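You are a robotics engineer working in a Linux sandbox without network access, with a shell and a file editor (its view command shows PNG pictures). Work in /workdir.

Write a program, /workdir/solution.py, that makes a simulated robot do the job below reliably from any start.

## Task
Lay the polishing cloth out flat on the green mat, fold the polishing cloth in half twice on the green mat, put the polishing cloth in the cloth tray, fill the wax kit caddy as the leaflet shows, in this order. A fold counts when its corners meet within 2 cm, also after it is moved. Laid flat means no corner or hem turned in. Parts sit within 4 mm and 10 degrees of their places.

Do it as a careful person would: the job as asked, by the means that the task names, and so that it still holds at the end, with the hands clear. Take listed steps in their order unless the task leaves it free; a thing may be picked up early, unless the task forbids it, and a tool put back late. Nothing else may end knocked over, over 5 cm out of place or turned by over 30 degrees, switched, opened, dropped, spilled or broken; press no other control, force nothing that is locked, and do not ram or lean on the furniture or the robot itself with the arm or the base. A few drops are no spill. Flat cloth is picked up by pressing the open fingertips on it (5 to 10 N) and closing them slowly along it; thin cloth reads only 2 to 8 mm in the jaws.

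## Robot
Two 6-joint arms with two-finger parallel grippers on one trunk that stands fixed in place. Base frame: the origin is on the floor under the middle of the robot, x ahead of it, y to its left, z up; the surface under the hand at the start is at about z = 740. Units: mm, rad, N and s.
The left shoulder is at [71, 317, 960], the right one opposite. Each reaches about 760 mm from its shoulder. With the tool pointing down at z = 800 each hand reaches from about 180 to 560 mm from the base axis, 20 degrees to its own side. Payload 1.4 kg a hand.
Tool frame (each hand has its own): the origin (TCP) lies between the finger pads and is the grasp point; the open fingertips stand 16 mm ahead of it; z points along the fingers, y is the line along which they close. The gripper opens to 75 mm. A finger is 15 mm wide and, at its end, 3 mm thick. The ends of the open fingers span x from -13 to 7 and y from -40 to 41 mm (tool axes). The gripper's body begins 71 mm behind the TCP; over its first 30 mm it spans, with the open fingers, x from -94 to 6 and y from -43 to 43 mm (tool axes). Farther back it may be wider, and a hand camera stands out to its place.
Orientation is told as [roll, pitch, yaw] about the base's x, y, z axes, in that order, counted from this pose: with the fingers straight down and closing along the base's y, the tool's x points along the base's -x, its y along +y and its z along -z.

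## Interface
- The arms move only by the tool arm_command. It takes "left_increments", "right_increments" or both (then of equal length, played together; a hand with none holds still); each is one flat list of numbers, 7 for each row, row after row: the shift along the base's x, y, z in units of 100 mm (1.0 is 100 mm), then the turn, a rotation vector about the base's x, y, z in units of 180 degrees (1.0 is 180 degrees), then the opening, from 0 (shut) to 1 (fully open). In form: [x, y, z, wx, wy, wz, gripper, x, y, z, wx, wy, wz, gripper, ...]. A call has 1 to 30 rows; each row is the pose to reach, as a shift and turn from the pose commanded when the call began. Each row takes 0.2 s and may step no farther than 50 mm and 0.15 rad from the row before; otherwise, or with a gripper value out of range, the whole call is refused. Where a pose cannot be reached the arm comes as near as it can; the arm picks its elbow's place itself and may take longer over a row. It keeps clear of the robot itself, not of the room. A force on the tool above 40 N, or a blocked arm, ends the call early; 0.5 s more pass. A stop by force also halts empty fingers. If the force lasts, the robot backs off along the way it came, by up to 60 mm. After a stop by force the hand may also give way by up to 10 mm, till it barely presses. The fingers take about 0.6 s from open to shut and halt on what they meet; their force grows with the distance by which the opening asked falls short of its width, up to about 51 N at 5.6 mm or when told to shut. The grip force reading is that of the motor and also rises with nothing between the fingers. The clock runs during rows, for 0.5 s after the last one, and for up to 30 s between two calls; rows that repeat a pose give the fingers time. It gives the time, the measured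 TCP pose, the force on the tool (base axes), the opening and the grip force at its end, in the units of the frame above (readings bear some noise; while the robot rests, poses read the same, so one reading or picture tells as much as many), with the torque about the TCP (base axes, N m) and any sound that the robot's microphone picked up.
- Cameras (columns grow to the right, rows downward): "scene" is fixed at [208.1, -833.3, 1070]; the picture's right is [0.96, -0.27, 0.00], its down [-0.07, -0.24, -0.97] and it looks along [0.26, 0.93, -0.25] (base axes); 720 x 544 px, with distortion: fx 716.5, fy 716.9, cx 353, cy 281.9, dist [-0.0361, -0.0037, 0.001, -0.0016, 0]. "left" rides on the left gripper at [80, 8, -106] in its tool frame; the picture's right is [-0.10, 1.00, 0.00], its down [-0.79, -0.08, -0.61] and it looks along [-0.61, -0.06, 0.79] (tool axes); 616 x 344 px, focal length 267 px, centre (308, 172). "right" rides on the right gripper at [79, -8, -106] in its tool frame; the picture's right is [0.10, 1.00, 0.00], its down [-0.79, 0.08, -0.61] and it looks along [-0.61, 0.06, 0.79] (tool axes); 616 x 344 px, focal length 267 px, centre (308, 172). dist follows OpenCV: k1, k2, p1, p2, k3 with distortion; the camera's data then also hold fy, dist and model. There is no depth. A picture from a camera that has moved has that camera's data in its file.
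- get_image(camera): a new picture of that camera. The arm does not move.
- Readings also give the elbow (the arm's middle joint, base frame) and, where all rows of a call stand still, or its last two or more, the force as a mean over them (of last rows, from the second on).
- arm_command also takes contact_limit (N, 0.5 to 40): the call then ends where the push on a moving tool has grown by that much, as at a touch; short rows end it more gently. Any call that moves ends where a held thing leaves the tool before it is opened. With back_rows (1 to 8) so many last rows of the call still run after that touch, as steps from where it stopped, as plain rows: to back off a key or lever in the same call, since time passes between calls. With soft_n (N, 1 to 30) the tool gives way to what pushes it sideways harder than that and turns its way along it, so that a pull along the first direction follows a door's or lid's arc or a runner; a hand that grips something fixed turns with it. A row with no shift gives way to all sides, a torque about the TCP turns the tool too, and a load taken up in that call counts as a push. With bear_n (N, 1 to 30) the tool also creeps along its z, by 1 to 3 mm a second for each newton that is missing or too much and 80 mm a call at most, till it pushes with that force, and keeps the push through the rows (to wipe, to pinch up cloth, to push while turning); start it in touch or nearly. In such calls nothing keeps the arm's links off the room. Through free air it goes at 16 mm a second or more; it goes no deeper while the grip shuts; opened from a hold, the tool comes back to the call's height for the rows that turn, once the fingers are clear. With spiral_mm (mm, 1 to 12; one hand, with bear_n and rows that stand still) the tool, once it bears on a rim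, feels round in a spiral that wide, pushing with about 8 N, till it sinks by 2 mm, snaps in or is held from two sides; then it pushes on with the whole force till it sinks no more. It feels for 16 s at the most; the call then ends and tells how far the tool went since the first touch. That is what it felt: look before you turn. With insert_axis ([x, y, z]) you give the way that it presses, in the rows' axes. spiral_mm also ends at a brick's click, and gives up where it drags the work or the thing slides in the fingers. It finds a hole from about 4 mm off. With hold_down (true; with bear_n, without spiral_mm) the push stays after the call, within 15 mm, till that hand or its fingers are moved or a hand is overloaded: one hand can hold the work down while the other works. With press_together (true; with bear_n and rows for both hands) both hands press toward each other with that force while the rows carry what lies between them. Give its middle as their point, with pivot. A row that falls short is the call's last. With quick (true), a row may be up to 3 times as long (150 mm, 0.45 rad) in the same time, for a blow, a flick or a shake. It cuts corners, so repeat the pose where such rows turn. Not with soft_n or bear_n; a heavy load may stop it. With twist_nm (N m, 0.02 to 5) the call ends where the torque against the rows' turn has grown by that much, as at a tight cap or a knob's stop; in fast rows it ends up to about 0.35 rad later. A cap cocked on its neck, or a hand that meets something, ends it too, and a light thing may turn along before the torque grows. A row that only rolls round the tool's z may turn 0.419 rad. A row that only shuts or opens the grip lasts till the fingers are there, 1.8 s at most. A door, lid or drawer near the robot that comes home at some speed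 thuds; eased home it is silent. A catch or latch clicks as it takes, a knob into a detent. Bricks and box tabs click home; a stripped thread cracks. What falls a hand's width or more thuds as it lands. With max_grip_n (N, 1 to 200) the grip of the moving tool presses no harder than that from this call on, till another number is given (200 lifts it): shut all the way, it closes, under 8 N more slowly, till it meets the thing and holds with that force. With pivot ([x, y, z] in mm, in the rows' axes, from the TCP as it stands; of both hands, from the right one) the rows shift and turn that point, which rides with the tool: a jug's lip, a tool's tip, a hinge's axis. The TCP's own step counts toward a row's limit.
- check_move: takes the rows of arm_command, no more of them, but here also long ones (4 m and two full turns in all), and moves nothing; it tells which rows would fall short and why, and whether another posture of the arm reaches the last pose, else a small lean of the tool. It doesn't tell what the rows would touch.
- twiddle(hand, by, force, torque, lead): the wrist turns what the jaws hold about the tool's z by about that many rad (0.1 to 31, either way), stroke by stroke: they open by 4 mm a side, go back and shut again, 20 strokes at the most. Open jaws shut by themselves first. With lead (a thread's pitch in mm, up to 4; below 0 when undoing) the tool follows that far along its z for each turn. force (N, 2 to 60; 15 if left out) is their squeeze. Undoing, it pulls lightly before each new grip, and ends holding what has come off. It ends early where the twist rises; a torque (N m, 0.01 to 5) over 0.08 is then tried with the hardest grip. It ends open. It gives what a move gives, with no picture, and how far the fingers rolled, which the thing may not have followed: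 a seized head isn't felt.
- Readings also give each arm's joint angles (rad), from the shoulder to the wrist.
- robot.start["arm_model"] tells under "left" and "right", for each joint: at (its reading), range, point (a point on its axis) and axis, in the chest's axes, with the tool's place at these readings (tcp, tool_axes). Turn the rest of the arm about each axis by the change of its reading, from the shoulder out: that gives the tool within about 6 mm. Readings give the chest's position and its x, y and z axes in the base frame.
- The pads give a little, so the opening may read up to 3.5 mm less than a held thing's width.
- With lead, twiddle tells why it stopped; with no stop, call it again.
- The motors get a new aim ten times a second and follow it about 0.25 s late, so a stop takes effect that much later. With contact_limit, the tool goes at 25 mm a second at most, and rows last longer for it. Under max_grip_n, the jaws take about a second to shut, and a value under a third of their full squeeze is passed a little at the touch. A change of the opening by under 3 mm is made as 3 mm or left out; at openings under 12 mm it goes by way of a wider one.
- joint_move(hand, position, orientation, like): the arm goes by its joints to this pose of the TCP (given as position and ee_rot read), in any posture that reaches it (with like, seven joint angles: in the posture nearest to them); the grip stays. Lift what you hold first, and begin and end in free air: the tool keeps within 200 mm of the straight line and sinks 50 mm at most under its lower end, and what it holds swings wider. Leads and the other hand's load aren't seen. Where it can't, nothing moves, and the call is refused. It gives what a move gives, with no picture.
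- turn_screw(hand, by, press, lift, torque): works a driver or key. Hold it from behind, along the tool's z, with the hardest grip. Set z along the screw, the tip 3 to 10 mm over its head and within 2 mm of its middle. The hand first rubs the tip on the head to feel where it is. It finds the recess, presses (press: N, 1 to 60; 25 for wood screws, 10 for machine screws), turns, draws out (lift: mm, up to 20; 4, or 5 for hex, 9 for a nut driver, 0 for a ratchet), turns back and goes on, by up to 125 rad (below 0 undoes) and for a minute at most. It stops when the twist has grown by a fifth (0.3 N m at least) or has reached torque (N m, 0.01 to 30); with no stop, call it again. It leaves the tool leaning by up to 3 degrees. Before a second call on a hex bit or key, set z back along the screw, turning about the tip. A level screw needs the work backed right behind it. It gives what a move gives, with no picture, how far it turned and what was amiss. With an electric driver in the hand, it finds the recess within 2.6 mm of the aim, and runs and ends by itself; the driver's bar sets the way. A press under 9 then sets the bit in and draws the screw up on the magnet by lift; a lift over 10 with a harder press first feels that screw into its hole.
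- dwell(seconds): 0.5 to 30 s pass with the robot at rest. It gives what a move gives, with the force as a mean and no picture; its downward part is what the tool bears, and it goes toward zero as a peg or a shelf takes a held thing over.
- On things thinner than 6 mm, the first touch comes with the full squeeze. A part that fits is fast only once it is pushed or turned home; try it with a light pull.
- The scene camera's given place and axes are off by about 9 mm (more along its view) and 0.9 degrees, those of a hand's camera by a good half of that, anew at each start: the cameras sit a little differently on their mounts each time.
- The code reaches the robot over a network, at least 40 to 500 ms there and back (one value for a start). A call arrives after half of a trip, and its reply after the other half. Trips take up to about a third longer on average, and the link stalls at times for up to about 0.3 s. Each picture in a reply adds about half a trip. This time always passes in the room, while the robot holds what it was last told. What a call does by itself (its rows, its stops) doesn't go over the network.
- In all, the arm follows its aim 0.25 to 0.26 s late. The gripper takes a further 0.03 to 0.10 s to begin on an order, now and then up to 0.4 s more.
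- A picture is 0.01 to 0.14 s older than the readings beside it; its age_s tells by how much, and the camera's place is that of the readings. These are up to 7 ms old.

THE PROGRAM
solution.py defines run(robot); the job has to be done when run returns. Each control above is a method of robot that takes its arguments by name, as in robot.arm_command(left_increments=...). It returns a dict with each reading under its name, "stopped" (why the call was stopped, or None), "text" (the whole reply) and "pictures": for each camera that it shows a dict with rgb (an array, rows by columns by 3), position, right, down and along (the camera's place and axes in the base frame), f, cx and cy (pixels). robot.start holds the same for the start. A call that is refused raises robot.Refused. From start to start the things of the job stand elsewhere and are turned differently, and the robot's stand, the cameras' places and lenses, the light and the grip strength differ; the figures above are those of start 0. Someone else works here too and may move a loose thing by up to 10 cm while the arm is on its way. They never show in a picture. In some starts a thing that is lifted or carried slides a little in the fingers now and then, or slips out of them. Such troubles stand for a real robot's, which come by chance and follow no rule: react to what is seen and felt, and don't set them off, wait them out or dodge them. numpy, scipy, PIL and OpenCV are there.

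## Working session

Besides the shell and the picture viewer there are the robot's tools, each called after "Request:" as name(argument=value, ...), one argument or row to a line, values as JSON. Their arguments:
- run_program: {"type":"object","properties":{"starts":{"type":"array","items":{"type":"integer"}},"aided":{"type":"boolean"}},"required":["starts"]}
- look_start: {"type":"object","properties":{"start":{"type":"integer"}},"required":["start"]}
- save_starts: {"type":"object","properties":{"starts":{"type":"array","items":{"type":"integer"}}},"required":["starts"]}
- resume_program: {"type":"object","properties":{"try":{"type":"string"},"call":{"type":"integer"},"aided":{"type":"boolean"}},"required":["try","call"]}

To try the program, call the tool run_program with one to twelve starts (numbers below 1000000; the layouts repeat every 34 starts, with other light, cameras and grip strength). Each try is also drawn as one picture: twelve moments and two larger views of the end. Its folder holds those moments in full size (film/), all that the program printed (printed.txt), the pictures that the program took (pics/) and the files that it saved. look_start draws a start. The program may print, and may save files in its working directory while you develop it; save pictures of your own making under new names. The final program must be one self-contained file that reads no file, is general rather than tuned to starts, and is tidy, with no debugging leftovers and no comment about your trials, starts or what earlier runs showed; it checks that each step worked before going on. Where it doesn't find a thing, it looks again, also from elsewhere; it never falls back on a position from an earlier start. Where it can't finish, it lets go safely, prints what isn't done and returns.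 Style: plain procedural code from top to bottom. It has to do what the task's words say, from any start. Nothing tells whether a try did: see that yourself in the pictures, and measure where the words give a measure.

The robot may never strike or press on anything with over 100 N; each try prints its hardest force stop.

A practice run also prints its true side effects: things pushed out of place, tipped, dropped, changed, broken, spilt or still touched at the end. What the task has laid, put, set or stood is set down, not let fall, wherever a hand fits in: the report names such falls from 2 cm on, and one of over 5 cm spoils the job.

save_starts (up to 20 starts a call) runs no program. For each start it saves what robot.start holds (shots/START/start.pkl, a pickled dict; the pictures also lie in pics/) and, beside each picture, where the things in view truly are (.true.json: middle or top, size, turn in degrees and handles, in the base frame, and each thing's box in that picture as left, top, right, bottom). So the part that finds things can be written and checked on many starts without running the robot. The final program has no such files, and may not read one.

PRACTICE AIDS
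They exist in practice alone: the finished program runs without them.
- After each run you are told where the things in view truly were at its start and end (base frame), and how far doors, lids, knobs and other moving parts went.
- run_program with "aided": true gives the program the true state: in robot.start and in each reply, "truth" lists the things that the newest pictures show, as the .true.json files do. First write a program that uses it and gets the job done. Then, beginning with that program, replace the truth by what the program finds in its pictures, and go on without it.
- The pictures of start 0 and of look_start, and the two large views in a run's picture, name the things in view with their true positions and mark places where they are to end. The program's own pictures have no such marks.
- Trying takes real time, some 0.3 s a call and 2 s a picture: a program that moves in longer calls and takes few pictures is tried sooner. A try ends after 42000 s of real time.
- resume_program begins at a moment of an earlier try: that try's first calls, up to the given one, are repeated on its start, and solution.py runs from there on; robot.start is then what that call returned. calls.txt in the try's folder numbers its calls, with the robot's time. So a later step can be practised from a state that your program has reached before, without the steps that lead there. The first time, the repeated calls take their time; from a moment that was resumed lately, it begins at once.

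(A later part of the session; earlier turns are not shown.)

```bash
cd /workdir; cat src/p1_model.py src/p2_motion.py
```

```text
"""Spread, fold and stow the polishing cloth, then fill the wax kit caddy.

Lengths are in mm and angles in rad, in the base frame. Poses are true poses: the errors of
the arms and of the hand cameras are estimated from the mat, the caddy and the fingertips.
"""
import itertools
import pickle, time  #DEV

import cv2
import numpy as np
from scipy.ndimage import gaussian_filter1d, maximum_filter1d, minimum_filter1d
from scipy.optimize import least_squares
from scipy.spatial.transform import Rotation

DEG = np.pi / 180
UP = np.array([0.0, 0.0, 1.0])
HANDS = ("left", "right")
OTHER = {"left": "right", "right": "left"}

# The robot.
SHOULDER = {"left": np.array([60.0, 300.0, 960.0]), "right": np.array([60.0, -300.0, 960.0])}
UPPER_ARM, FOREARM, FOREARM_BEND = 264.0, np.hypot(245, 60), np.arctan2(60, 245)
WRIST_TO_TCP = np.array([44.0, 0.0, 166.3])
TOOL_DOWN = np.diag([-1.0, 1.0, -1.0])
JOINT_LOW = np.array([-2.5, -1.536, 0.035, -1.536, -1.536, -2.059])
JOINT_HIGH = np.array([2.5, 2.059, 3.054, 1.536, 1.536, 2.059])
LINK_MASS = np.array([0.15, 1.47, 0.98, 0.47, 0.4, 0.7])
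FRICTION_LAG = np.array([0.22, 0.42, 0.55, 0.40, 0.45, 0.40]) * DEG
GEAR_PLAY = np.array([0.15, 0.04, 0.02, 0.02, 0.07, 0.05]) * DEG
FULL_OPENING = 75.0
TIP_AHEAD = 16.0
# A finger from its tip on: z in the tool frame, x of its curved back, its thickness.
FINGER_PROFILE = np.array([[16, -6.5, 3], [5, -15, 4.6], [-5, -22.3, 6.5], [-12, -26, 8.2], [-26, -36, 14],
                           [-40, -49, 20], [-52, -66, 23], [-63, -94, 24]])

# Errors of one arm: joint offsets, sag per N m, play under gravity, shift and lean of its
# foot, shift and turn of its camera. Both arms, the mat and the caddy share one estimate.
OFFSET, SAG, PLAY = slice(0, 6), slice(6, 12), slice(12, 18)
SHIFT, LEAN, CAMERA_SHIFT, CAMERA_TURN = slice(18, 21), slice(21, 24), slice(24, 27), slice(27, 30)
ERROR_MEAN = np.r_[np.zeros(6), np.array([0, .03, .1, .2, 0, 0, 0, 0, 0, .1, .1, .35]) * DEG, np.zeros(12)]
ERROR_SPREAD = np.r_[np.array([.7, 1, 1.5, 2, 2, 2.5, 0, .1, .15, .4, .3, 0, 0, .05, .08, .2, .15, .3]) * DEG,
                     7, 3, 3, .3 * DEG, .6 * DEG, 0, 3.5, 3.5, 3.5, np.full(3, .45 * DEG)]
SLOTS = {"left": slice(0, 30), "right": slice(30, 60), "mat": slice(60, 63), "caddy": slice(63, 66)}

# The things of the job.
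TABLE_Z, MAT_Z = 740.0, 743.0
MAT_HALF = np.array([180.0, 210.0])
CLOTH_HALF = np.array([150.0, 180.0])

state = {}


class GiveUp(Exception):
    """The job cannot be carried on."""


def log(*words):  #DEV
    with np.printoptions(precision=1, suppress=True, linewidth=200), open("log.txt", "a") as f:  #DEV
        print("%6.1f %5d" % (state["reading"]["time_s"], time.time() - state["t0"]), *words, file=f)  #DEV


# ---------------------------------------------------------------- geometry

def turn(axis, angle):
    """Rotation matrices about the x (0), y (1) or z (2) axis."""
    angle = np.asarray(angle, float)
    matrix = np.zeros(angle.shape + (3, 3))
    i, j = (axis + 1) % 3, (axis + 2) % 3
    matrix[..., axis, axis] = 1
    matrix[..., i, i] = matrix[..., j, j] = np.cos(angle)
    matrix[..., j, i] = np.sin(angle)
    matrix[..., i, j] = -np.sin(angle)
    return matrix


def spun(vector):
    return Rotation.from_rotvec(vector).as_matrix()


def turn_between(first, second):
    return Rotation.from_matrix(second @ first.T).as_rotvec()


def apply(matrix, vector):
    return np.einsum("...ij,...j->...i", matrix, vector)


def length(vector):
    return np.linalg.norm(vector, axis=-1)


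def unit(vector):
    vector = np.asarray(vector, float)
    return vector / (length(vector)[..., None] + 1e-9)


def bearing(vector):
    return np.arctan2(vector[..., 1], vector[..., 0])


def heading(angle):
    return np.stack([np.cos(angle), np.sin(angle)], -1)


def wrapped(angle):
    return (angle + np.pi) % (2 * np.pi) - np.pi


def across(vector):
    return np.stack([-vector[..., 1], vector[..., 0]], -1)


def at_height(xy, z):
    xy = np.asarray(xy, float)[..., :2]
    return np.concatenate([xy, np.broadcast_to(np.asarray(z, float)[..., None], xy.shape[:-1] + (1,))], -1)


def combinations(*choices):
    """One flat array for each argument, together holding every combination."""
    return [grid.ravel() for grid in np.meshgrid(*choices, indexing="ij")]


def tool_turn(yaw, tilt=0.0, side=0.0, spin=0.0):
    """Tool axes: fingers down and facing yaw, then tilted forward, to the side, and spun."""
    return turn(2, yaw) @ turn(1, -np.asarray(tilt)) @ turn(0, side) @ turn(2, spin) @ TOOL_DOWN


# ---------------------------------------------------------------- arm model

def chain(hand, q):
    """Joint places, joint axes, TCP and tool axes of a flawless arm."""
    frame = turn(2, q[..., 0])
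    place = SHOULDER[hand] + np.zeros(q.shape[:-1] + (3,))
    places, axes = [place], [frame[..., 2]]
    steps = (((20, 0, 0), 1, 0), ((0, 0, UPPER_ARM), 1, np.pi / 2), ((245, 0, 60), 1, np.pi / 2),
             ((0, 0, -74), 0, 0), ((0, 0, 0), 2, 0))
    for joint, (link, axis, zero) in enumerate(steps, 1):
        place = place + frame @ np.array(link, float)
        frame = frame @ turn(axis, q[..., joint] - zero)
        places.append(place)
        axes.append(frame[..., axis])
    frame = frame @ TOOL_DOWN
    return np.stack(places, -2), np.stack(axes, -2), place + frame @ WRIST_TO_TCP, frame


def solve_chain(hand, position, axes):
    """Joint angles of a flawless arm; not a number where the pose is too far."""
    wrist = position - axes @ WRIST_TO_TCP - SHOULDER[hand]
    swing = bearing(wrist)
    rest = turn(2, -swing) @ axes @ TOOL_DOWN
    pitch = np.arctan2(rest[..., 0, 2], rest[..., 2, 2])
    out = length(wrist[..., :2]) - 20 + 74 * np.sin(pitch)
    up = wrist[..., 2] + 74 * np.cos(pitch)
    span = np.hypot(out, up)
    with np.errstate(invalid="ignore"):
        shoulder = np.arctan2(out, up) - np.arccos((UPPER_ARM ** 2 + span ** 2 - FOREARM ** 2) / (2 * UPPER_ARM * span))
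        elbow = np.arccos((span ** 2 - UPPER_ARM ** 2 - FOREARM ** 2) / (2 * UPPER_ARM * FOREARM)) + FOREARM_BEND
    return np.stack([swing, shoulder, elbow, pitch - shoulder - elbow + np.pi,
                     -np.arcsin(np.clip(rest[..., 1, 2], -1, 1)), np.arctan2(rest[..., 1, 0], rest[..., 1, 1])], -1)


def gravity_torque(hand, q):
    places, axes, _, tool = chain(hand, q)
    centres = (places + np.concatenate([places[..., 1:, :], places[..., 5:, :]], -2)) / 2
    centres[..., 5, :] += tool @ np.array([5.0, 0.0, 70.0])
    weight = 9.81e-3 * LINK_MASS[:, None]
    moment = np.flip(np.cumsum(np.flip(weight * centres, -2), -2), -2) - np.cumsum(weight[::-1], 0)[::-1] * places
    return np.sum(np.cross(UP, moment) * axes, -1)


def errors_of(name):
    return state["estimate"][SLOTS[name]]


def joint_error(hand, q):
    errors, torque = errors_of(hand), gravity_torque(hand, q)
    return errors[OFFSET] + errors[SAG] * torque + errors[PLAY] * np.tanh(torque / 0.05)


def true_pose(hand, q, sense=0.0):
    """Where the tool is when the motors read q; sense is the way that each joint last went."""
    errors = errors_of(hand)
    _, _, position, axes = chain(hand, q + joint_error(hand, q) - GEAR_PLAY * sense)
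    lean = spun(errors[LEAN])
    return SHOULDER[hand] + errors[SHIFT] + (position - SHOULDER[hand]) @ lean.T, lean @ axes


def motor_angles(hand, position, axes):
    errors = errors_of(hand)
    lean = spun(errors[LEAN])
    q = solve_chain(hand, SHOULDER[hand] + (position - SHOULDER[hand] - errors[SHIFT]) @ lean, lean.T @ axes)
    return q - joint_error(hand, q - errors[OFFSET])


def slack(q):
    """How far the joints are from their ends and the arm from being stretched; below 0 is out of reach."""
    ends = np.minimum(q - JOINT_LOW, JOINT_HIGH - q).min(-1) - 0.035
    return np.nan_to_num(np.minimum(ends, (q[..., 2] - FOREARM_BEND - 0.3) / 2), nan=-1.0)


def camera_pose(hand, position, axes):
    errors, (place, turned) = errors_of(hand), state["mount"][hand]
    return position + axes @ (place + errors[CAMERA_SHIFT]), axes @ spun(errors[CAMERA_TURN]) @ turned


def read_angles(hand):
    angles, sign = state["reading"][hand + "_joint angles"], 1 if hand == "left" else -1
    return np.array([-sign * angles[0], angles[1], angles[3], angles[4], sign * (angles[5] - np.pi / 2), sign * angles[6]])


def read_sense(hand):
    return np.tanh((state["aim"][hand] - read_angles(hand)) / 0.004)


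def tool_pose(hand):
    return true_pose(hand, read_angles(hand), read_sense(hand))


def jaw_width(hand):
    return state["reading"][hand + "_grip_width"]


def wake(robot):
    """Take over the start readings; nothing is known yet of the room."""
    state.clear()
    state.update(robot=robot, reading=robot.start, aim={}, goal={}, sense={}, grip={}, mount={}, lens={},
                 holding={}, parts={}, fixtures={}, pictures=[])
    state["t0"] = time.time()  #DEV
    state["estimate"] = np.r_[ERROR_MEAN, ERROR_MEAN, np.zeros(6)]
    state["doubt"] = np.diag(np.r_[ERROR_SPREAD, ERROR_SPREAD, np.zeros(6)] ** 2)
    for hand in HANDS:
        q, picture = read_angles(hand), robot.start["pictures"][hand]
        _, _, position, axes = chain(hand, q)
        state["aim"][hand], state["goal"][hand], state["sense"][hand] = q, q, np.zeros(6)
        state["grip"][hand] = jaw_width(hand)
        state["mount"][hand] = (axes.T @ (picture["position"] - position), axes.T @ given_axes(picture))
        state["lens"][hand] = (picture["f"], np.array([picture["cx"], picture["cy"]]), picture["rgb"].shape[1::-1])


def given_axes(picture):
    return Rotation.from_matrix(np.array([picture["right"], picture["down"], picture["along"]]).T).as_matrix()


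# ---------------------------------------------------------------- clearance

def hand_points(opening):
    """Points on the fingers, the gripper's body and the camera's stick, in the tool frame."""
    points = []
    for z, back, thick in FINGER_PROFILE:
        for x, side in itertools.product(np.linspace(6, back, 2 + int(6 - back) // 22), (-1, 1)):
            points += [(x, side * opening / 2, z), (x, side * (opening / 2 + thick * (1 - (6 - x) / 170)), z)]
    points += itertools.product((-94, -69, -44, -19, 6), (-47, -24, 0, 24, 47), (-71, -98))
    points += [(x, 0, -112) for x in (20, 40, 60)]
    points += itertools.product((70, 102), (-19, 19), (-98, -128))
    return np.array(points, float)


def arm_balls(hand, q):
    """Centres and radii of balls that cover the wrist and the two long links."""
    places, _, position, axes = chain(hand, q + errors_of(hand)[OFFSET])
    shoulder, elbow, knuckle, wrist = (places[..., k, :] for k in (1, 2, 3, 4))
    centres = [wrist + axes[..., 2] * 40, wrist, (wrist + knuckle) / 2, knuckle]
    centres += [elbow + (knuckle - elbow) * k / 4 for k in range(4)] + [(shoulder + elbow) / 2]
    return np.stack(centres, -2) + errors_of(hand)[SHIFT], np.array([36, 52, 52, 42, 45, 40, 40, 40, 45.0])


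def box_distance(points, box):
    centre, axes, half = box
    beyond = np.abs((points - centre) @ axes) - half
    return length(np.maximum(beyond, 0)) + np.minimum(beyond.max(-1), 0)


def post_distance(points, xy, radius, top):
    out, up = length(points[..., :2] - xy) - radius, points[..., 2] - top
    return np.hypot(np.maximum(out, 0), np.maximum(up, 0)) + np.minimum(np.maximum(out, up), 0)


def room_distance(points, ignore=()):
    """Distance from points to the nearest thing that stands on the table or belongs to the robot's trunk."""
    nearest = box_distance(points, (np.array([-20.0, 0, 875]), np.eye(3), np.array([150.0, 400, 45])))
    nearest = np.minimum(nearest, post_distance(points, np.array([-40.0, 0]), 60, 1700))
    for name, box in state["fixtures"].items():
        if name not in ignore:
            nearest = np.minimum(nearest, box_distance(points, box))
    for name, part in state["parts"].items():
        if name not in ignore:
            for radius, height in part["shape"]:
                nearest = np.minimum(nearest, post_distance(points, part["xy"], radius, part["foot"] + height))
    return nearest


def clearance(hand, q, opening, ignore=(), other=None):
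    """Least gap between an arm at q and the room or the other arm; the fingertips may touch the table."""
    position, axes = true_pose(hand, q)
    model = hand_points(opening)
    points = position[..., None, :] + model @ np.swapaxes(axes, -1, -2)
    centres, radii = arm_balls(hand, q)
    gap = np.minimum(room_distance(points, ignore).min(-1), (room_distance(centres[..., :8, :], ignore) - radii[:8]).min(-1))
    gap = np.minimum(gap, points[..., model[:, 2] < -30, 2].min(-1) - TABLE_Z)
    if "arm" not in ignore:
        other = state["goal"][OTHER[hand]] if other is None else other
        gap = np.minimum(gap, arms_gap(hand, q, other))
    return np.nan_to_num(gap, nan=-99.0)


def arms_gap(hand, q, other):
    balls = []
    for name, angles in ((hand, q), (OTHER[hand], other)):
        centres, radii = arm_balls(name, angles)
        position, axes = true_pose(name, angles)
        extra = np.array([[-44, 0, -75], [-5, 0, -45], [0, 0, -5], [84, 0, -112], [40, 0, -112.0]])
        balls.append((np.concatenate([centres, position[..., None, :] + extra @ np.swapaxes(axes, -1, -2)], -2),
                      np.r_[radii, 68, 52, 30, 24, 15]))
    (mine, my_radii), (theirs, their_radii) = balls
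    return (length(mine[..., :, None, :] - theirs[..., None, :, :]) - my_radii[:, None] - their_radii).min((-1, -2))


# ---------------------------------------------------------------- motion

def goal_pose(hand):
    return true_pose(hand, state["goal"][hand])


def straight(first, second, count):
    """Poses on the line from one pose to another, without the first."""
    share = np.arange(1, count + 1)[:, None] / count
    return first[0] + share * (second[0] - first[0]), spun(share * turn_between(first[1], second[1])) @ first[1]


def line_rows(hand, start, position, axes, step):
    first = true_pose(hand, start)
    count = max(length(position - first[0]) / step, length(turn_between(first[1], axes)) / min(0.12, step / 120))
    return motor_angles(hand, *straight(first, (position, axes), int(np.ceil(count + 1e-6))))


def joint_rows(hand, start, end, step):
    shares = np.linspace(0, 1, 41)
    effort = np.r_[0, np.cumsum(row_effort(hand, start + shares[:, None] * (end - start), step, 0.12) + 1e-9)]
    shares = np.interp(np.linspace(0, effort[-1], int(np.ceil(effort[-1])) + 1)[1:], effort, shares)
    return start + shares[:, None] * (end - start)


def play(paths, grips=None, rest=0, **options):
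    """Run rows of motor angles, for one hand or both. Tells whether all of them were carried out."""
    grips = grips or {}
    count = rest + max([len(rows) for rows in paths.values()] + [np.size(grip) for grip in grips.values()])
    tracks, pieces = {}, np.ones(count, int)
    for hand in set(paths) | set(grips):
        rows, grip = np.reshape(paths.get(hand, state["goal"][hand]), (-1, 6)), np.atleast_1d(grips.get(hand, state["grip"][hand]))
        if np.isnan(rows).any():
            raise GiveUp("a pose is out of reach")
        aims = led_by_friction(hand, rows[np.minimum(np.arange(count), len(rows) - 1)])
        tracks[hand] = aims, grip[np.minimum(np.arange(count), len(grip) - 1)]
        pieces = np.maximum(pieces, np.ceil(row_effort(hand, aims, 47.0, 0.14)).astype(int))
    marks = np.concatenate([row + np.arange(1, number + 1) / number for row, number in enumerate(pieces)])
    for begin in range(0, len(marks), 30):
        increments = {}
        for hand, (aims, grip) in tracks.items():
            chunk = marks[begin:begin + 30]
            rows = np.stack([np.interp(chunk, np.arange(count + 1), column) for column in aims.T], -1)
            increments[hand + "_increments"] = to_increments(hand, rows, grip[np.ceil(chunk).astype(int) - 1])
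        reading = state["reading"] = state["robot"].arm_command(**increments, **options)
        state.setdefault("calls", []).append(({hand: state["aim"][hand].copy() for hand in HANDS}, {k: v for k, v in reading.items() if k != "pictures"}, options))  #DEV
        for hand in tracks:  #DEV
            log(" ", hand, len(increments[hand + "_increments"]) // 7, "rows to", goal_pose(hand)[0], "off", tool_pose(hand)[0] - goal_pose(hand)[0], "F", reading[hand + "_force"], "w", jaw_width(hand), reading["stopped"] or "", [(k, v) for k, v in reading.items() if not k.startswith(("left_", "right_", "chest", "time", "text", "pictures", "stopped", "truth", "left joints", "right joints", "stops so far"))] or "")  #DEV
        if reading["stopped"] or any("out of reach" in key for key in reading):
            log("  TEXT", [line for line in reading["text"].splitlines() if not line.startswith(("left_", "right_", "chest", "time", "left joints", "right joints"))])  #DEV
            for hand in tracks:
                state["goal"][hand] = state["aim"][hand] = read_angles(hand)
                state["sense"][hand] = np.zeros(6)
            return False
    return True


def row_effort(hand, rows, step, swing):
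    """The steps from row to row, as shares of the longest allowed shift or turn."""
    _, _, positions, axes = chain(hand, rows)
    turns = Rotation.from_matrix(axes[1:] @ np.swapaxes(axes[:-1], 1, 2)).magnitude()
    return np.maximum(length(np.diff(positions, axis=0)) / step, turns / swing)


def led_by_friction(hand, rows):
    """The aims for the motors, from the present one on: each joint is led by as much as friction holds it back."""
    aims = [state["aim"][hand]]
    for q in rows:
        moved = np.any(q != state["goal"][hand])
        state["sense"][hand] = np.clip(state["sense"][hand] + (q - state["goal"][hand]) / 0.003, -1, 1)
        state["goal"][hand] = q
        aims.append(q + FRICTION_LAG * state["sense"][hand] if moved else aims[-1])
    return np.array(aims)


def to_increments(hand, aims, grips):
    _, _, origin, origin_axes = chain(hand, state["aim"][hand])
    _, _, positions, axes = chain(hand, aims)
    state["aim"][hand], state["grip"][hand] = aims[-1], grips[-1]
    rows = np.c_[(positions - origin) / 100, turn_between(origin_axes, axes) / np.pi, np.clip(np.divide(grips, FULL_OPENING), 0, 1)]
    return rows.ravel().tolist()


def slide(hand, position, axes=None, step=25.0, grip=None, **options):
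    """Move the tool on a straight line."""
    axes = goal_pose(hand)[1] if axes is None else axes
    rows = line_rows(hand, state["goal"][hand], np.asarray(position, float), axes, step)
    return play({hand: rows}, None if grip is None else {hand: grip}, **options)


def settle(hands, within=1.5, tries=2):
    """Push the joints that friction has left short of their goal."""
    for _ in range(tries):
        increments = {}
        for hand in hands:
            if length(tool_pose(hand)[0] - goal_pose(hand)[0]) > within:
                q, aim = read_angles(hand), state["aim"][hand]
                missing = state["goal"][hand] + GEAR_PLAY * read_sense(hand) - q
                way = np.sign(missing)
                pushed = q + missing + way * np.maximum(FRICTION_LAG * 0.8, way * (aim - q))
                pushed = np.where(np.abs(missing) > 0.1 * DEG, pushed, aim)
                pushed = state["goal"][hand] + np.clip(pushed - state["goal"][hand], -2 * DEG, 2 * DEG)
                increments[hand + "_increments"] = to_increments(hand, pushed[None], [state["grip"][hand]])
        if not increments:
            return
        state["reading"] = state["robot"].arm_command(**increments)
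        log("  settle", [tool_pose(hand)[0] - goal_pose(hand)[0] for hand in hands])  #DEV


def raised(hand, q, rise):
    """The posture that holds the tool higher, tilted outward as far as the wrist needs; or None."""
    position, axes = true_pose(hand, q)
    outward = np.array([np.cos(q[0]), np.sin(q[0]), 0.0])
    tilt, back = combinations(np.arange(0, 70, 6) * DEG, np.array([0.0, 25, 50, -25]))
    options = motor_angles(hand, position + rise * UP - back[:, None] * outward, spun(tilt[:, None] * np.cross(outward, UP)) @ axes)
    cost = np.where(slack(options) > 0.01, tilt + np.abs(back) / 60, np.inf)
    return options[np.argmin(cost)] if np.isfinite(cost.min()) else None


def route(hand, end, opening, ignore=(), step=42.0, load=None):
    """Rows to a posture that keep clear of the room: direct if possible, else over the top."""
    start = state["goal"][hand]

    def gaps(rows):
        gap = clearance(hand, rows, opening, ignore)
        position, axes = true_pose(hand, rows)
        gap = np.minimum(gap, position[:, 2] - MAT_Z)
        if load is not None:
            points = position[:, None] + load @ np.swapaxes(axes, 1, 2)
            gap = np.minimum(gap, np.minimum(room_distance(points, ignore), points[..., 2] - TABLE_Z).min(-1))
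        return gap

    first, last = gaps(np.array([start, end]))
    best, best_score = None, -np.inf
    for rise_start, rise_end in sorted(itertools.product((0, 50, 110, 180), repeat=2), key=sum):
        stops = [start, raised(hand, start, rise_start) if rise_start else start, raised(hand, end, rise_end) if rise_end else end, end]
        if any(stop is None for stop in stops):
            continue
        legs = [(a, b) for a, b in zip(stops, stops[1:]) if a is not b]
        fine = np.vstack([joint_rows(hand, a, b, 14.0) for a, b in legs])
        way = np.cumsum(length(np.diff(true_pose(hand, np.vstack([start, fine]))[0], axis=0)))
        wanted = np.minimum(25, np.minimum(first - 2 + 0.2 * way, last - 2 + 0.2 * (way[-1] - way)))
        score = (gaps(fine) - wanted).min()
        if score > best_score:
            best, best_score = legs, score
        if score >= 0:
            break
    if best_score < -15:
        return None
    return np.vstack([joint_rows(hand, a, b, step) for a, b in best])


def leaning(hand, position, axes):
    """Tilt, side tilt and spin of the tool, counted from the way that the arm reaches."""
    rest = turn(2, -bearing(position - SHOULDER[hand])) @ axes @ TOOL_DOWN
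    return np.array([-np.arctan2(rest[0, 2], rest[2, 2]), -np.arcsin(rest[1, 2]), np.arctan2(rest[1, 0], rest[1, 1])])


def carry_rows(hand, positions, end=None):
    """Rows that take the TCP through the positions to the leaning end, tilted outward as far as the arm needs; or None."""
    first = leaning(hand, *goal_pose(hand))
    end = np.array([0, 0, np.clip(first[2], -1.6, 1.6)]) if end is None else end
    tilt, side, spin = np.linspace(first, end, len(positions) + 1)[1:].T[..., None]
    extra = np.arange(-60, 96, 2.5) * DEG
    options = motor_angles(hand, positions[:, None], tool_turn(bearing(positions - SHOULDER[hand])[:, None], tilt + extra, side, spin))
    gap = clearance(hand, options, 10.0, ("arm",))
    cost = np.where((slack(options) > 0) & (gap > 0), extra ** 2 + (np.maximum(20 - gap, 0) / 10) ** 2, np.inf)
    cost[-1] *= 20
    if not np.isfinite(cost.min(1)).all():  #DEV
        log("NO WAY rows", hand, positions[~np.isfinite(cost.min(1))].round().tolist(), "slack", slack(options).max(1)[~np.isfinite(cost.min(1))].round(2).tolist(), "spin", spin[~np.isfinite(cost.min(1))].ravel() / DEG)  #DEV
    jump = 0.03 * (np.arange(len(extra))[:, None] - np.arange(len(extra))) ** 2
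    total, came_from = jump[np.argmin(np.abs(extra))] + cost[0], []
    for row_cost in cost[1:]:
        came_from.append(np.argmin(total + jump, 1))
        total = np.min(total + jump, 1) + row_cost
    chosen = [int(np.argmin(total))]
    if not np.isfinite(total[chosen[0]]):
        return None
    for links in came_from[::-1]:
        chosen.append(links[chosen[-1]])
    return options[np.arange(len(positions)), chosen[::-1]]


def carry(ways, step=28.0, ends=None, **options):
    """Take one hand or both along their points, in step with each other."""
    ways = {hand: np.vstack([goal_pose(hand)[0], way]) for hand, way in ways.items()}
    legs = np.max([length(np.diff(way, axis=0)) for way in ways.values()], 0)
    along = np.r_[0, np.cumsum(legs + 1e-6)]
    marks = np.linspace(0, along[-1], int(np.ceil(along[-1] / step)) + 1)[1:]
    paths = {}
    for hand, way in ways.items():
        paths[hand] = carry_rows(hand, np.stack([np.interp(marks, along, column) for column in way.T], -1), (ends or {}).get(hand))
        if paths[hand] is None:
            log("NO WAY", hand, way.round().tolist(), leaning(hand, *goal_pose(hand)) / DEG)  #DEV
            raise GiveUp("the %s hand cannot carry the cloth that way" % hand)
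    return play(paths, **options)


def facing(hand, position, yaw):
    """The upright leaning that comes nearest to facing yaw at this position."""
    return np.array([0, 0, np.clip(wrapped(yaw - bearing(position - SHOULDER[hand])), -1.75, 1.75)])


def travel(hand, end, grip=None, ignore=(), step=42.0, load=None):
    """Go to a posture through free air."""
    opening = state["grip"][hand] if grip is None else grip
    rows = route(hand, end, max(opening, jaw_width(hand)), ignore, step, load)
    if rows is None and OTHER[hand] not in state["holding"]:
        park(OTHER[hand])
        rows = route(hand, end, max(opening, jaw_width(hand)), ignore, step, load)
    if rows is None:
        raise GiveUp("there is no free way for the %s arm" % hand)
    return play({hand: rows}, {hand: opening})


def park(hand):
    """Fold an arm away, high up on its own side."""
    sign = 1 if hand == "left" else -1
    q = np.array([sign * 0.75, -0.15, 1.65, 1.35, 0.0, 0.0])
    if np.abs(state["goal"][hand] - q).max() > 0.05:
        rows = route(hand, q, jaw_width(hand))
        if rows is not None:
            play({hand: rows})
```

```bash
cd /workdir; cat src/p3_sight.py src/p4_cloth_sight.py
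```

```text
# ---------------------------------------------------------------- cameras and calibration

def project(view, points):
    local = (points - view["place"]) @ view["axes"]
    return local[..., :2] / np.maximum(local[..., 2:], 1e-3) * view["f"] + view["centre"]


def rays(view, pixels):
    flat = (np.asarray(pixels, float) - view["centre"]) / view["f"]
    return at_height(flat, 1.0) @ view["axes"].T


def on_plane(view, pixels, z):
    ray = rays(view, pixels)
    return view["place"] + ray * ((z - view["place"][2]) / np.minimum(ray[..., 2], -1e-3))[..., None]


def sample(image, pixels):
    """Colours or values of a picture at any array of pixels."""
    flat = np.asarray(pixels, np.float32).reshape(-1, 2)
    padded = np.resize(flat, (-(-len(flat) // 1000), 1000, 2))
    values = cv2.remap(image, padded, None, cv2.INTER_LINEAR, borderMode=cv2.BORDER_REPLICATE)
    return values.reshape((-1,) + image.shape[2:])[:len(flat)].reshape(pixels.shape[:-1] + image.shape[2:])


def free_pixels(hand, opening):
    """The part of a hand's picture that its own gripper does not hide."""
    f, centre, size = state["lens"][hand]
    place, axes = camera_pose(hand, np.zeros(3), np.eye(3))
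    view = {"place": place, "axes": axes, "f": f, "centre": centre}
    points = hand_points(opening)
    points = points[points[:, 0] < 10]
    mask = np.ones(size[::-1], np.uint8)
    finger = points[:, 2] > -70
    for part in (finger & (np.arange(len(points)) // 2 % 2 == 0), finger & (np.arange(len(points)) // 2 % 2 == 1), ~finger):
        cv2.fillConvexPoly(mask, cv2.convexHull(project(view, points[part]).round().astype(np.int32)), 0)
    rail = project(view, np.array([[8, -60, -62], [8, 60, -62], [8, 60, -100], [8, -60, -100.0]]))
    cv2.fillConvexPoly(mask, rail.round().astype(np.int32), 0)
    return cv2.erode(mask, np.ones((7, 7), np.uint8))


def sees(view, points):
    """Whether points fall on the free part of a picture."""
    pixels = project(view, points)
    inside = np.all((pixels > 2) & (pixels < np.array(view["free"].shape[::-1]) - 3), -1)
    return inside & (sample(view["free"], np.clip(pixels, -9, 9999)) > 0)


def look(hand):
    """A new picture with the best known pose of its camera."""
    picture = state["robot"].get_image(camera=hand)["pictures"][hand]
    place, turned = state["mount"][hand]
    axes = given_axes(picture) @ turned.T
    q = solve_chain(hand, picture["position"] - axes @ place, axes)
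    view = {"hand": hand, "rgb": picture["rgb"], "q": read_angles(hand) if np.isnan(q).any() else q,
            "sense": read_sense(hand), "opening": jaw_width(hand), "f": picture["f"],
            "centre": np.array([picture["cx"], picture["cy"]])}
    place_view(view)
    state["pictures"].append(view)
    view["number"] = len(state["pictures"])  #DEV
    log("  picture", view["number"], hand)  #DEV
    return view


def place_view(view):
    view["place"], view["axes"] = camera_pose(view["hand"], *true_pose(view["hand"], view["q"], view["sense"]))
    view["free"] = free_pixels(view["hand"], view["opening"])
    view["soft"] = cv2.GaussianBlur(view["rgb"].astype(np.float32), (0, 0), 0.8) + 4


def camera_slopes(view, target):
    """How the camera shifts and turns, relative to the target, with each number of the estimate."""
    hand = view["hand"]
    places, axes, _, tool = chain(hand, view["q"] + joint_error(hand, view["q"]))
    torque = gravity_torque(hand, view["q"])
    joints = np.vstack([np.cross(axes, view["place"] - places).T, axes.T])
    own = np.zeros((6, 30))
    own[:, OFFSET], own[:, SAG], own[:, PLAY] = joints, joints * torque, joints * np.tanh(torque / 0.05)
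    own[:3, SHIFT], own[:3, CAMERA_SHIFT], own[3:, CAMERA_TURN] = np.eye(3), tool, tool
    own[:, LEAN] = np.vstack([np.cross(np.eye(3), view["place"] - SHOULDER[hand]).T, np.eye(3)])
    slopes = np.zeros((6, len(state["estimate"])))
    slopes[:, SLOTS[hand]] = own
    swing = np.cross(UP, view["place"] - at_height(errors_of(target), 0))
    slopes[:, SLOTS[target]] = -np.array([[1, 0, 0, 0, 0, 0], [0, 1, 0, 0, 0, 0], [*swing, *UP]]).T
    return slopes


def learn(slopes, miss, noise):
    """Kalman update of the estimate."""
    gain = state["doubt"] @ slopes.T @ np.linalg.inv(slopes @ state["doubt"] @ slopes.T + noise)
    state["estimate"] = state["estimate"] + gain @ miss
    state["doubt"] = state["doubt"] - gain @ slopes @ state["doubt"]


def register(view, target, misfit, gates):
    """Fit a picture's camera to the edges of the mat or the caddy, and learn from the correction.

    misfit(view) gives each edge point's distance, in pixels, from the target's nearest edge.
    """
    slopes = camera_slopes(view, target)
    jitter = np.diag(np.r_[np.full(3, 0.7), np.full(3, 0.15 * DEG)] ** 2)
    root = np.linalg.cholesky(slopes @ state["doubt"] @ slopes.T + jitter)

    def moved(numbers):
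        change = root @ numbers
        return dict(view, place=view["place"] + change[:3], axes=spun(change[3:]) @ view["axes"])

    numbers = np.zeros(6)
    for gate in gates:
        near = np.abs(misfit(moved(numbers))) < gate
        if near.sum() < 40:
            return False
        weight = min(1.0, np.sqrt(60 / near.sum())) / max(0.4, gate / 8)

        def residuals(numbers):
            miss = np.clip(misfit(moved(numbers))[near], -2 * gate, 2 * gate)
            return np.r_[weight * miss / np.sqrt(1 + (3 * miss / gate) ** 2) ** 0.5, numbers]

        fit = least_squares(residuals, numbers, method="lm", max_nfev=80)
        numbers = fit.x
    log("   ", target, "points", near.sum(), "of", len(near), "rms %.2f" % np.std(misfit(moved(numbers))[near]), "surprise %.1f" % length(numbers), "shift", (root @ numbers)[:3], "turn", (root @ numbers)[3:] / DEG)  #DEV
    if length(numbers) > 9:
        return False
    seen = fit.jac[:-6] @ np.linalg.inv(root)
    basis, triangle = np.linalg.qr(seen)
    before = errors_of(target).copy()
    learn(triangle @ slopes, triangle @ root @ numbers - basis.T @ fit.fun[:-6], triangle @ jitter @ triangle.T + np.eye(6))
    fitted, after = moved(numbers), errors_of(target)
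    swing = turn(2, after[2] - before[2])
    view["place"] = at_height(after, 0) + swing @ (fitted["place"] - at_height(before, 0))
    view["axes"] = swing @ fitted["axes"]
    return True


def place_target(target, pose, spread):
    """Start the estimate of the mat's or the caddy's place and turn afresh."""
    slot = SLOTS[target]
    state["estimate"][slot] = pose
    state["doubt"][slot, :] = state["doubt"][:, slot] = 0
    state["doubt"][slot, slot] = np.diag(np.square(spread))


def to_local(target, points):
    x, y, yaw = errors_of(target)
    return (points[..., :2] - (x, y)) @ turn(2, yaw)[:2, :2]


def from_local(target, points):
    x, y, yaw = errors_of(target)
    return np.asarray(points, float) @ turn(2, yaw)[:2, :2].T + (x, y)


def learn_fingertips(hand):
    """Tie the camera to the fingers, whose outline is the same in all pictures of the open hand."""
    f, centre, _ = state["lens"][hand]
    images = [view["soft"] for view in state["pictures"] if view["hand"] == hand and view["opening"] > FULL_OPENING - 1]
    profile = FINGER_PROFILE[:4]
    outline = np.vstack([np.c_[np.full(4, 5.5), profile[:, 2], profile[:, 0]][::-1], [5.5, 0, TIP_AHEAD],
                         np.c_[profile[:, 1], np.zeros(4), profile[:, 0]]]) + (0, FULL_OPENING / 2, 0)
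    outline = np.vstack([np.linspace(a, b, 5, endpoint=False) for a, b in zip(outline, outline[1:])])

    def expected(points, change=np.zeros(6)):
        kept = state["estimate"].copy()
        errors_of(hand)[CAMERA_SHIFT.start:] += change
        place, axes = camera_pose(hand, np.zeros(3), np.eye(3))
        state["estimate"] = kept
        return project({"place": place, "axes": axes, "f": f, "centre": centre}, points)

    miss = []
    for side in (-1, 1):
        pixels = expected(outline * (1, side, 1))
        normals = unit(across(np.gradient(pixels, axis=0)))
        shift = np.zeros(2)
        for span, step in ((22, 1.0), (1.5, 0.25)):
            shifts = shift + table_grid((-span, -span), (span + step, span + step), step).reshape(-1, 2)
            spots = pixels + shifts[:, None]
            contrast = sum(np.sqrt(length(sample(image, spots + normals) - sample(image, spots - normals))) for image in images)
            shift = shifts[np.argmax(contrast.mean(1))]
        miss += list(shift)
    tips = np.array([[0, side * (FULL_OPENING / 2 + 2), 5.0] for side in (-1, 1)])
    slopes = np.zeros((4, len(state["estimate"])))
    slopes[:, SLOTS[hand]][:, CAMERA_SHIFT.start:] = np.array([(expected(tips, change) - expected(tips)).ravel() * 1e3 for change in np.eye(6) * 1e-3]).T
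    log("  fingertips", hand, "miss", np.array(miss))  #DEV
    if abs(miss[0] - miss[2]) > 20 or abs(miss[1] - miss[3]) > 6:
        return False
    learn(slopes, np.array(miss), np.eye(4) * 0.7 ** 2)
    return True


def viewpoint(hand, points, wish, opening=0.0, ignore=(), steady=25.0):
    """A posture whose camera is near the wished place and shows the points."""
    tilt, side, spin, dx, dy, dz = combinations(np.array([-20, -8, 4, 16, 30, 45]) * DEG, np.arange(-30, 31, 15) * DEG,
                                                np.arange(-100, 101, 25) * DEG, [0, -45, -100, -170], [0, -50, 50], [0, -45, 45])
    outward = unit(at_height(wish - SHOULDER[hand], 0))
    places = wish + dx[:, None] * outward + dy[:, None] * np.cross(UP, outward) + dz[:, None] * UP
    axes = tool_turn(bearing(places - SHOULDER[hand]), tilt, side, spin)
    offset, camera_axes = camera_pose(hand, np.zeros(3), axes)
    f, centre, size = state["lens"][hand]
    local = (points - places[:, None]) @ camera_axes
    pixels = np.clip(local[..., :2] / np.maximum(local[..., 2:], 1e-3) * f + centre, -1, size) + 1
    room = cv2.distanceTransform(np.pad(free_pixels(hand, opening), 1), cv2.DIST_L2, 3)
    shown = np.minimum(room[pixels[..., 1].astype(int), pixels[..., 0].astype(int)], 12).mean(1) / 12
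    cost = 900 * (1 - shown) + length(places - wish)
    order = np.argsort(cost)[:3000]
    q = motor_angles(hand, (places - offset)[order], axes[order])
    cost = cost[order] + steady * np.abs(q - state["goal"][hand]).max(1)
    usable = np.nonzero(slack(q) > 0.01)[0]
    usable = usable[np.argsort(cost[usable])]
    for begin in range(0, len(usable), 60):
        batch = usable[begin:begin + 60]
        clear = (clearance(hand, q[batch], opening, tuple(ignore) + (() if OTHER[hand] in state["holding"] else ("arm",))) > 25) & (true_pose(hand, q[batch])[0][:, 2] > state.get("floor", 800))
        if clear.any():
            return q[batch[np.argmax(clear)]]
    return None


def look_from(hand, points, wish, opening=0.0):
    q = viewpoint(hand, points, np.asarray(wish, float), opening)
    if q is not None:
        travel(hand, q, opening)
    return look(hand)


# ---------------------------------------------------------------- the mat

def mat_mask(soft):
    red, green, blue = np.moveaxis(soft, -1, 0)
    return (green > red * 1.04) & (green > blue * 0.98) & (green > 35) & (green < 180) & (green < red * 1.7)


def mat_points():
    corners = np.array([[1, 1], [0, 1], [-1, 1], [-1, 0], [-1, -1], [0, -1], [1, -1], [1, 0], [0, 0]])
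    return at_height(from_local("mat", corners * MAT_HALF), MAT_Z)


def mat_edge_pixels(view):
    """Pixels where the mat borders on the wood, with the direction toward the wood."""
    mask = cv2.morphologyEx(mat_mask(view["soft"]).astype(np.uint8), cv2.MORPH_OPEN, np.ones((3, 3)))
    outlines = [c[:, 0] for c in cv2.findContours(mask, cv2.RETR_EXTERNAL, cv2.CHAIN_APPROX_NONE)[0] if cv2.contourArea(c) > 400]
    pixels = np.vstack(outlines + [np.zeros((1, 2), int)])[::2].astype(float)
    blurred = cv2.GaussianBlur(mask.astype(np.float32), (0, 0), 2.5)
    outward = -unit(sample(np.dstack([cv2.Sobel(blurred, cv2.CV_32F, 1, 0), cv2.Sobel(blurred, cv2.CV_32F, 0, 1)]), pixels))
    steps = np.arange(-3, 6.01, 0.25)
    profile = sample(view["soft"], pixels[:, None] + steps[:, None] * outward[:, None])
    red, green, blue = profile[:, -3:].mean(1).T
    wood = (red > green * 1.03) & (red < green * 1.42) & (green > blue * 1.15) & (red > profile[:, 0, 0] * 1.4)
    wood &= np.all((pixels > 6) & (pixels < np.array(mask.shape[::-1]) - 7), 1)
    rise = np.diff(profile[..., 0] + profile[..., 1], axis=1)
    weight = np.maximum(rise - 0.5 * rise.max(1, keepdims=True), 0)
    return (pixels + (weight @ (steps[1:] - 0.125) / (weight.sum(1) + 1e-9))[:, None] * outward)[wood], outward[wood]


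def register_on_mat(view, gates=(8, 3, 1.5)):
    pixels, outward = mat_edge_pixels(view)
    flat = at_height((pixels - view["centre"]) / view["f"], 1.0)
    corners = mat_points()[[0, 2, 4, 6, 0]]
    middle = mat_points()[8]

    def misfit(view):
        starts, ends = corners[:-1].copy(), corners[1:].copy()
        facing = np.sum((view["place"] - starts) * ((starts + ends) / 2 - middle), 1) > 0
        starts[facing, 2] = ends[facing, 2] = TABLE_Z
        lines = np.cross(starts - view["place"], ends - view["place"]) @ view["axes"]
        lines /= length(lines[:, :2])[:, None]
        distance = flat @ lines.T * view["f"] + 1000 * (outward @ lines[:, :2].T < 0.9)
        return distance[np.arange(len(flat)), np.argmin(np.abs(distance), 1)]

    return register(view, "mat", misfit, gates)


def table_grid(low, high, cell):
    x, y = np.meshgrid(np.arange(low[0], high[0], cell), np.arange(low[1], high[1], cell))
    return np.stack([x, y], -1)


def locate_mat(views):
    """Best place and turn of the mat's rectangle over the green that the pictures show, and its share seen."""
    cell = 8.0
    grid = table_grid((-100, -1000), (1100, 1000), cell)
    votes = np.zeros(grid.shape[:2], np.float32)
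    for view in views:
        points = at_height(grid, MAT_Z)
        colours = sample(view["soft"], np.clip(project(view, points), -9, 9999))
        wood = (colours[..., 0] > colours[..., 1] * 1.03) & (colours[..., 0] < colours[..., 1] * 1.42) & (colours[..., 1] > colours[..., 2] * 1.15)
        votes += sees(view, points) * (mat_mask(colours) * 1.0 - wood + 0.7 * cloth_mask(colours))
    votes = np.clip(votes, -1, 1)
    best = (-np.inf, None)
    for yaw in np.arange(-45, 45, 3) * DEG:
        local = table_grid((-280, -280), (281, 281), cell) @ turn(2, yaw)[:2, :2]
        kernel = np.all(np.abs(local) < MAT_HALF, -1).astype(np.float32)
        score = cv2.filter2D(votes, -1, kernel / kernel.sum(), borderType=cv2.BORDER_CONSTANT)
        best = max(best, (float(score.max()), (*grid.reshape(-1, 2)[score.argmax()], yaw)))
    return np.array(best[1]), best[0]


def cloth_mask(soft):
    red, green, blue = np.moveaxis(soft, -1, 0)
    return (red > green * 1.42) & (green > blue * 0.95) & (red > 60) & (red < green * 3.2)


def calibrate():
    """Find the mat and learn the errors of both arms from pictures of it."""
    state["floor"] = 930.0
    views = [look(hand) for hand in HANDS]
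    for hand, x, y in (("right", 420, -150), ("left", 420, 150), ("right", 420, -500), ("left", 420, 500)):
        pose, share = locate_mat(views)
        log("mat", pose[:2], pose[2] / DEG, "share %.2f" % share)  #DEV
        if share > 0.6:
            break
        spot = np.array([x, y, MAT_Z])
        views.append(look_from(hand, spot + 150 * np.array([[1, 1, 0], [1, -1, 0], [-1, 1, 0], [-1, -1, 0]]), spot + (-170, 0, 420), FULL_OPENING))
    else:
        pose, share = locate_mat(views)
        if share < 0.4:
            raise GiveUp("the green mat was not found")
    place_target("mat", pose, (25, 25, 4 * DEG))
    for hand in sorted(HANDS, key=lambda name: length(SHOULDER[name][:2] - pose[:2])):
        sign = 1 if hand == "left" else -1
        if arms_gap(hand, state["goal"][hand], state["goal"][OTHER[hand]]) < 400:
            park(OTHER[hand])
        fitted, tips = 0, False
        for number, offset in enumerate(((-230, 60, 400), (-60, 200, 360), (-120, -120, 330), (-200, 160, 300), (-40, 40, 420),
                                         (-150, 250, 420), (-250, -60, 330), (-100, 100, 300))):
            view = look_from(hand, mat_points(), mat_points()[8] + np.array(offset) * (1, sign, 1), FULL_OPENING)
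            fitted += register_on_mat(view, (8, 3, 1.5) if fitted > 1 else (50, 25, 10, 4, 1.5))
            tips = tips or (number >= 3 and learn_fingertips(hand))
            if fitted >= 4 and tips:
                break
        else:
            raise GiveUp("the %s camera could not be calibrated on the mat" % hand)
    log("mat", errors_of("mat")[:2], errors_of("mat")[2] / DEG)  #DEV


# ---------------------------------------------------------------- seeing the cloth

def cloth_outline(views):
    """The outline of the cloth on the mat's plane, at steps of 2 mm, anticlockwise; or None."""
    cell, middle = 1.5, errors_of("mat")[:2]
    grid = table_grid(middle - (300, 480), middle + (300, 380), cell)
    points = at_height(grid, MAT_Z + 2)
    on_mat = np.all(np.abs(to_local("mat", grid)) < MAT_HALF - 4, -1)
    cloth, bare = np.zeros(on_mat.shape, bool), np.zeros(on_mat.shape, bool)
    for view in views:
        colours = sample(view["soft"], np.clip(project(view, points), -9, 9999))
        red, green, blue = np.moveaxis(colours, -1, 0)
        orange = cloth_mask(colours) | (on_mat & (red > green * 1.27) & (red > 70))
        seen = sees(view, points)
        cloth |= seen & orange
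        bare |= seen & ~orange & np.where(on_mat, mat_mask(colours), (green > blue * 1.15) | (blue > red * 1.3))
    mask = cv2.morphologyEx((cloth & ~bare).astype(np.uint8), cv2.MORPH_CLOSE, np.ones((3, 3)))
    mask = cv2.morphologyEx(mask, cv2.MORPH_OPEN, np.ones((3, 3)))
    outlines = [c for c in cv2.findContours(mask, cv2.RETR_EXTERNAL, cv2.CHAIN_APPROX_NONE)[0] if cv2.contourArea(c) * cell ** 2 > 2500]
    if not outlines:
        return None
    outline = grid[0, 0] + cell * max(outlines, key=cv2.contourArea)[::-1, 0]
    outline = gaussian_filter1d(outline, 1.0, axis=0, mode="wrap")
    closed = np.vstack([outline, outline[:1]])
    along = np.r_[0, np.cumsum(length(np.diff(closed, axis=0)))]
    return np.stack([np.interp(np.arange(0, along[-1], 2.0), along, column) for column in closed.T], -1)


def area_of(outline):
    return cv2.contourArea(outline.astype(np.float32))


def tips_of(outline):
    """The outline's peaks: place, outward direction, angle, and how far the sides are from straight."""
    reach = 16
    before, after = np.roll(outline, reach, 0) - outline, np.roll(outline, -reach, 0) - outline
    angle = (bearing(before) - bearing(after)) % (2 * np.pi)
    tips = []
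    for index in np.nonzero((angle < 140 * DEG) & (angle == minimum_filter1d(angle, 21, mode="wrap")))[0]:
        crooked = max(np.abs((outline[(index + way * np.arange(2, reach)) % len(outline)] - outline[index]) @ across(unit(side))).max()
                      for way, side in ((-1, before[index]), (1, after[index])))
        tips.append({"xy": outline[index], "out": -unit(unit(before[index]) + unit(after[index])), "angle": angle[index], "crooked": crooked})
    return tips


def near_hand():
    return "left" if errors_of("mat")[1] > 20 else "right"


def survey_cloth():
    """Look at the whole mat from above and give the cloth's outline."""
    middle = mat_points()[8]
    hand = near_hand()
    park(OTHER[hand])
    points = at_height(from_local("mat", table_grid((-180, -240), (181, 241), 30).reshape(-1, 2)), MAT_Z)
    views, unseen = [], points
    while len(unseen) and len(views) < 3:
        views.append(look_from(hand, unseen, middle + (-30, 0, 390), FULL_OPENING))
        register_on_mat(views[-1])
        unseen = unseen[~np.all([sees(views[-1], unseen + shift) for shift in ((9, 9, 0), (9, -9, 0), (-9, 9, 0), (-9, -9, 0))], 0)]
    state.setdefault("surveys", []).append([view["number"] for view in views])  #DEV
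    return cloth_outline(views)


def fit_rectangle(outline):
    """Corners of the least rectangle round the outline, anticlockwise and beginning with a long side."""
    corners = cv2.boxPoints(cv2.minAreaRect(outline.astype(np.float32))).astype(float)
    if (corners[2] - corners[1]) @ across(corners[1] - corners[0]) < 0:
        corners = corners[::-1]
    return np.roll(corners, int(length(corners[1] - corners[0]) < length(corners[2] - corners[1])), 0)
```

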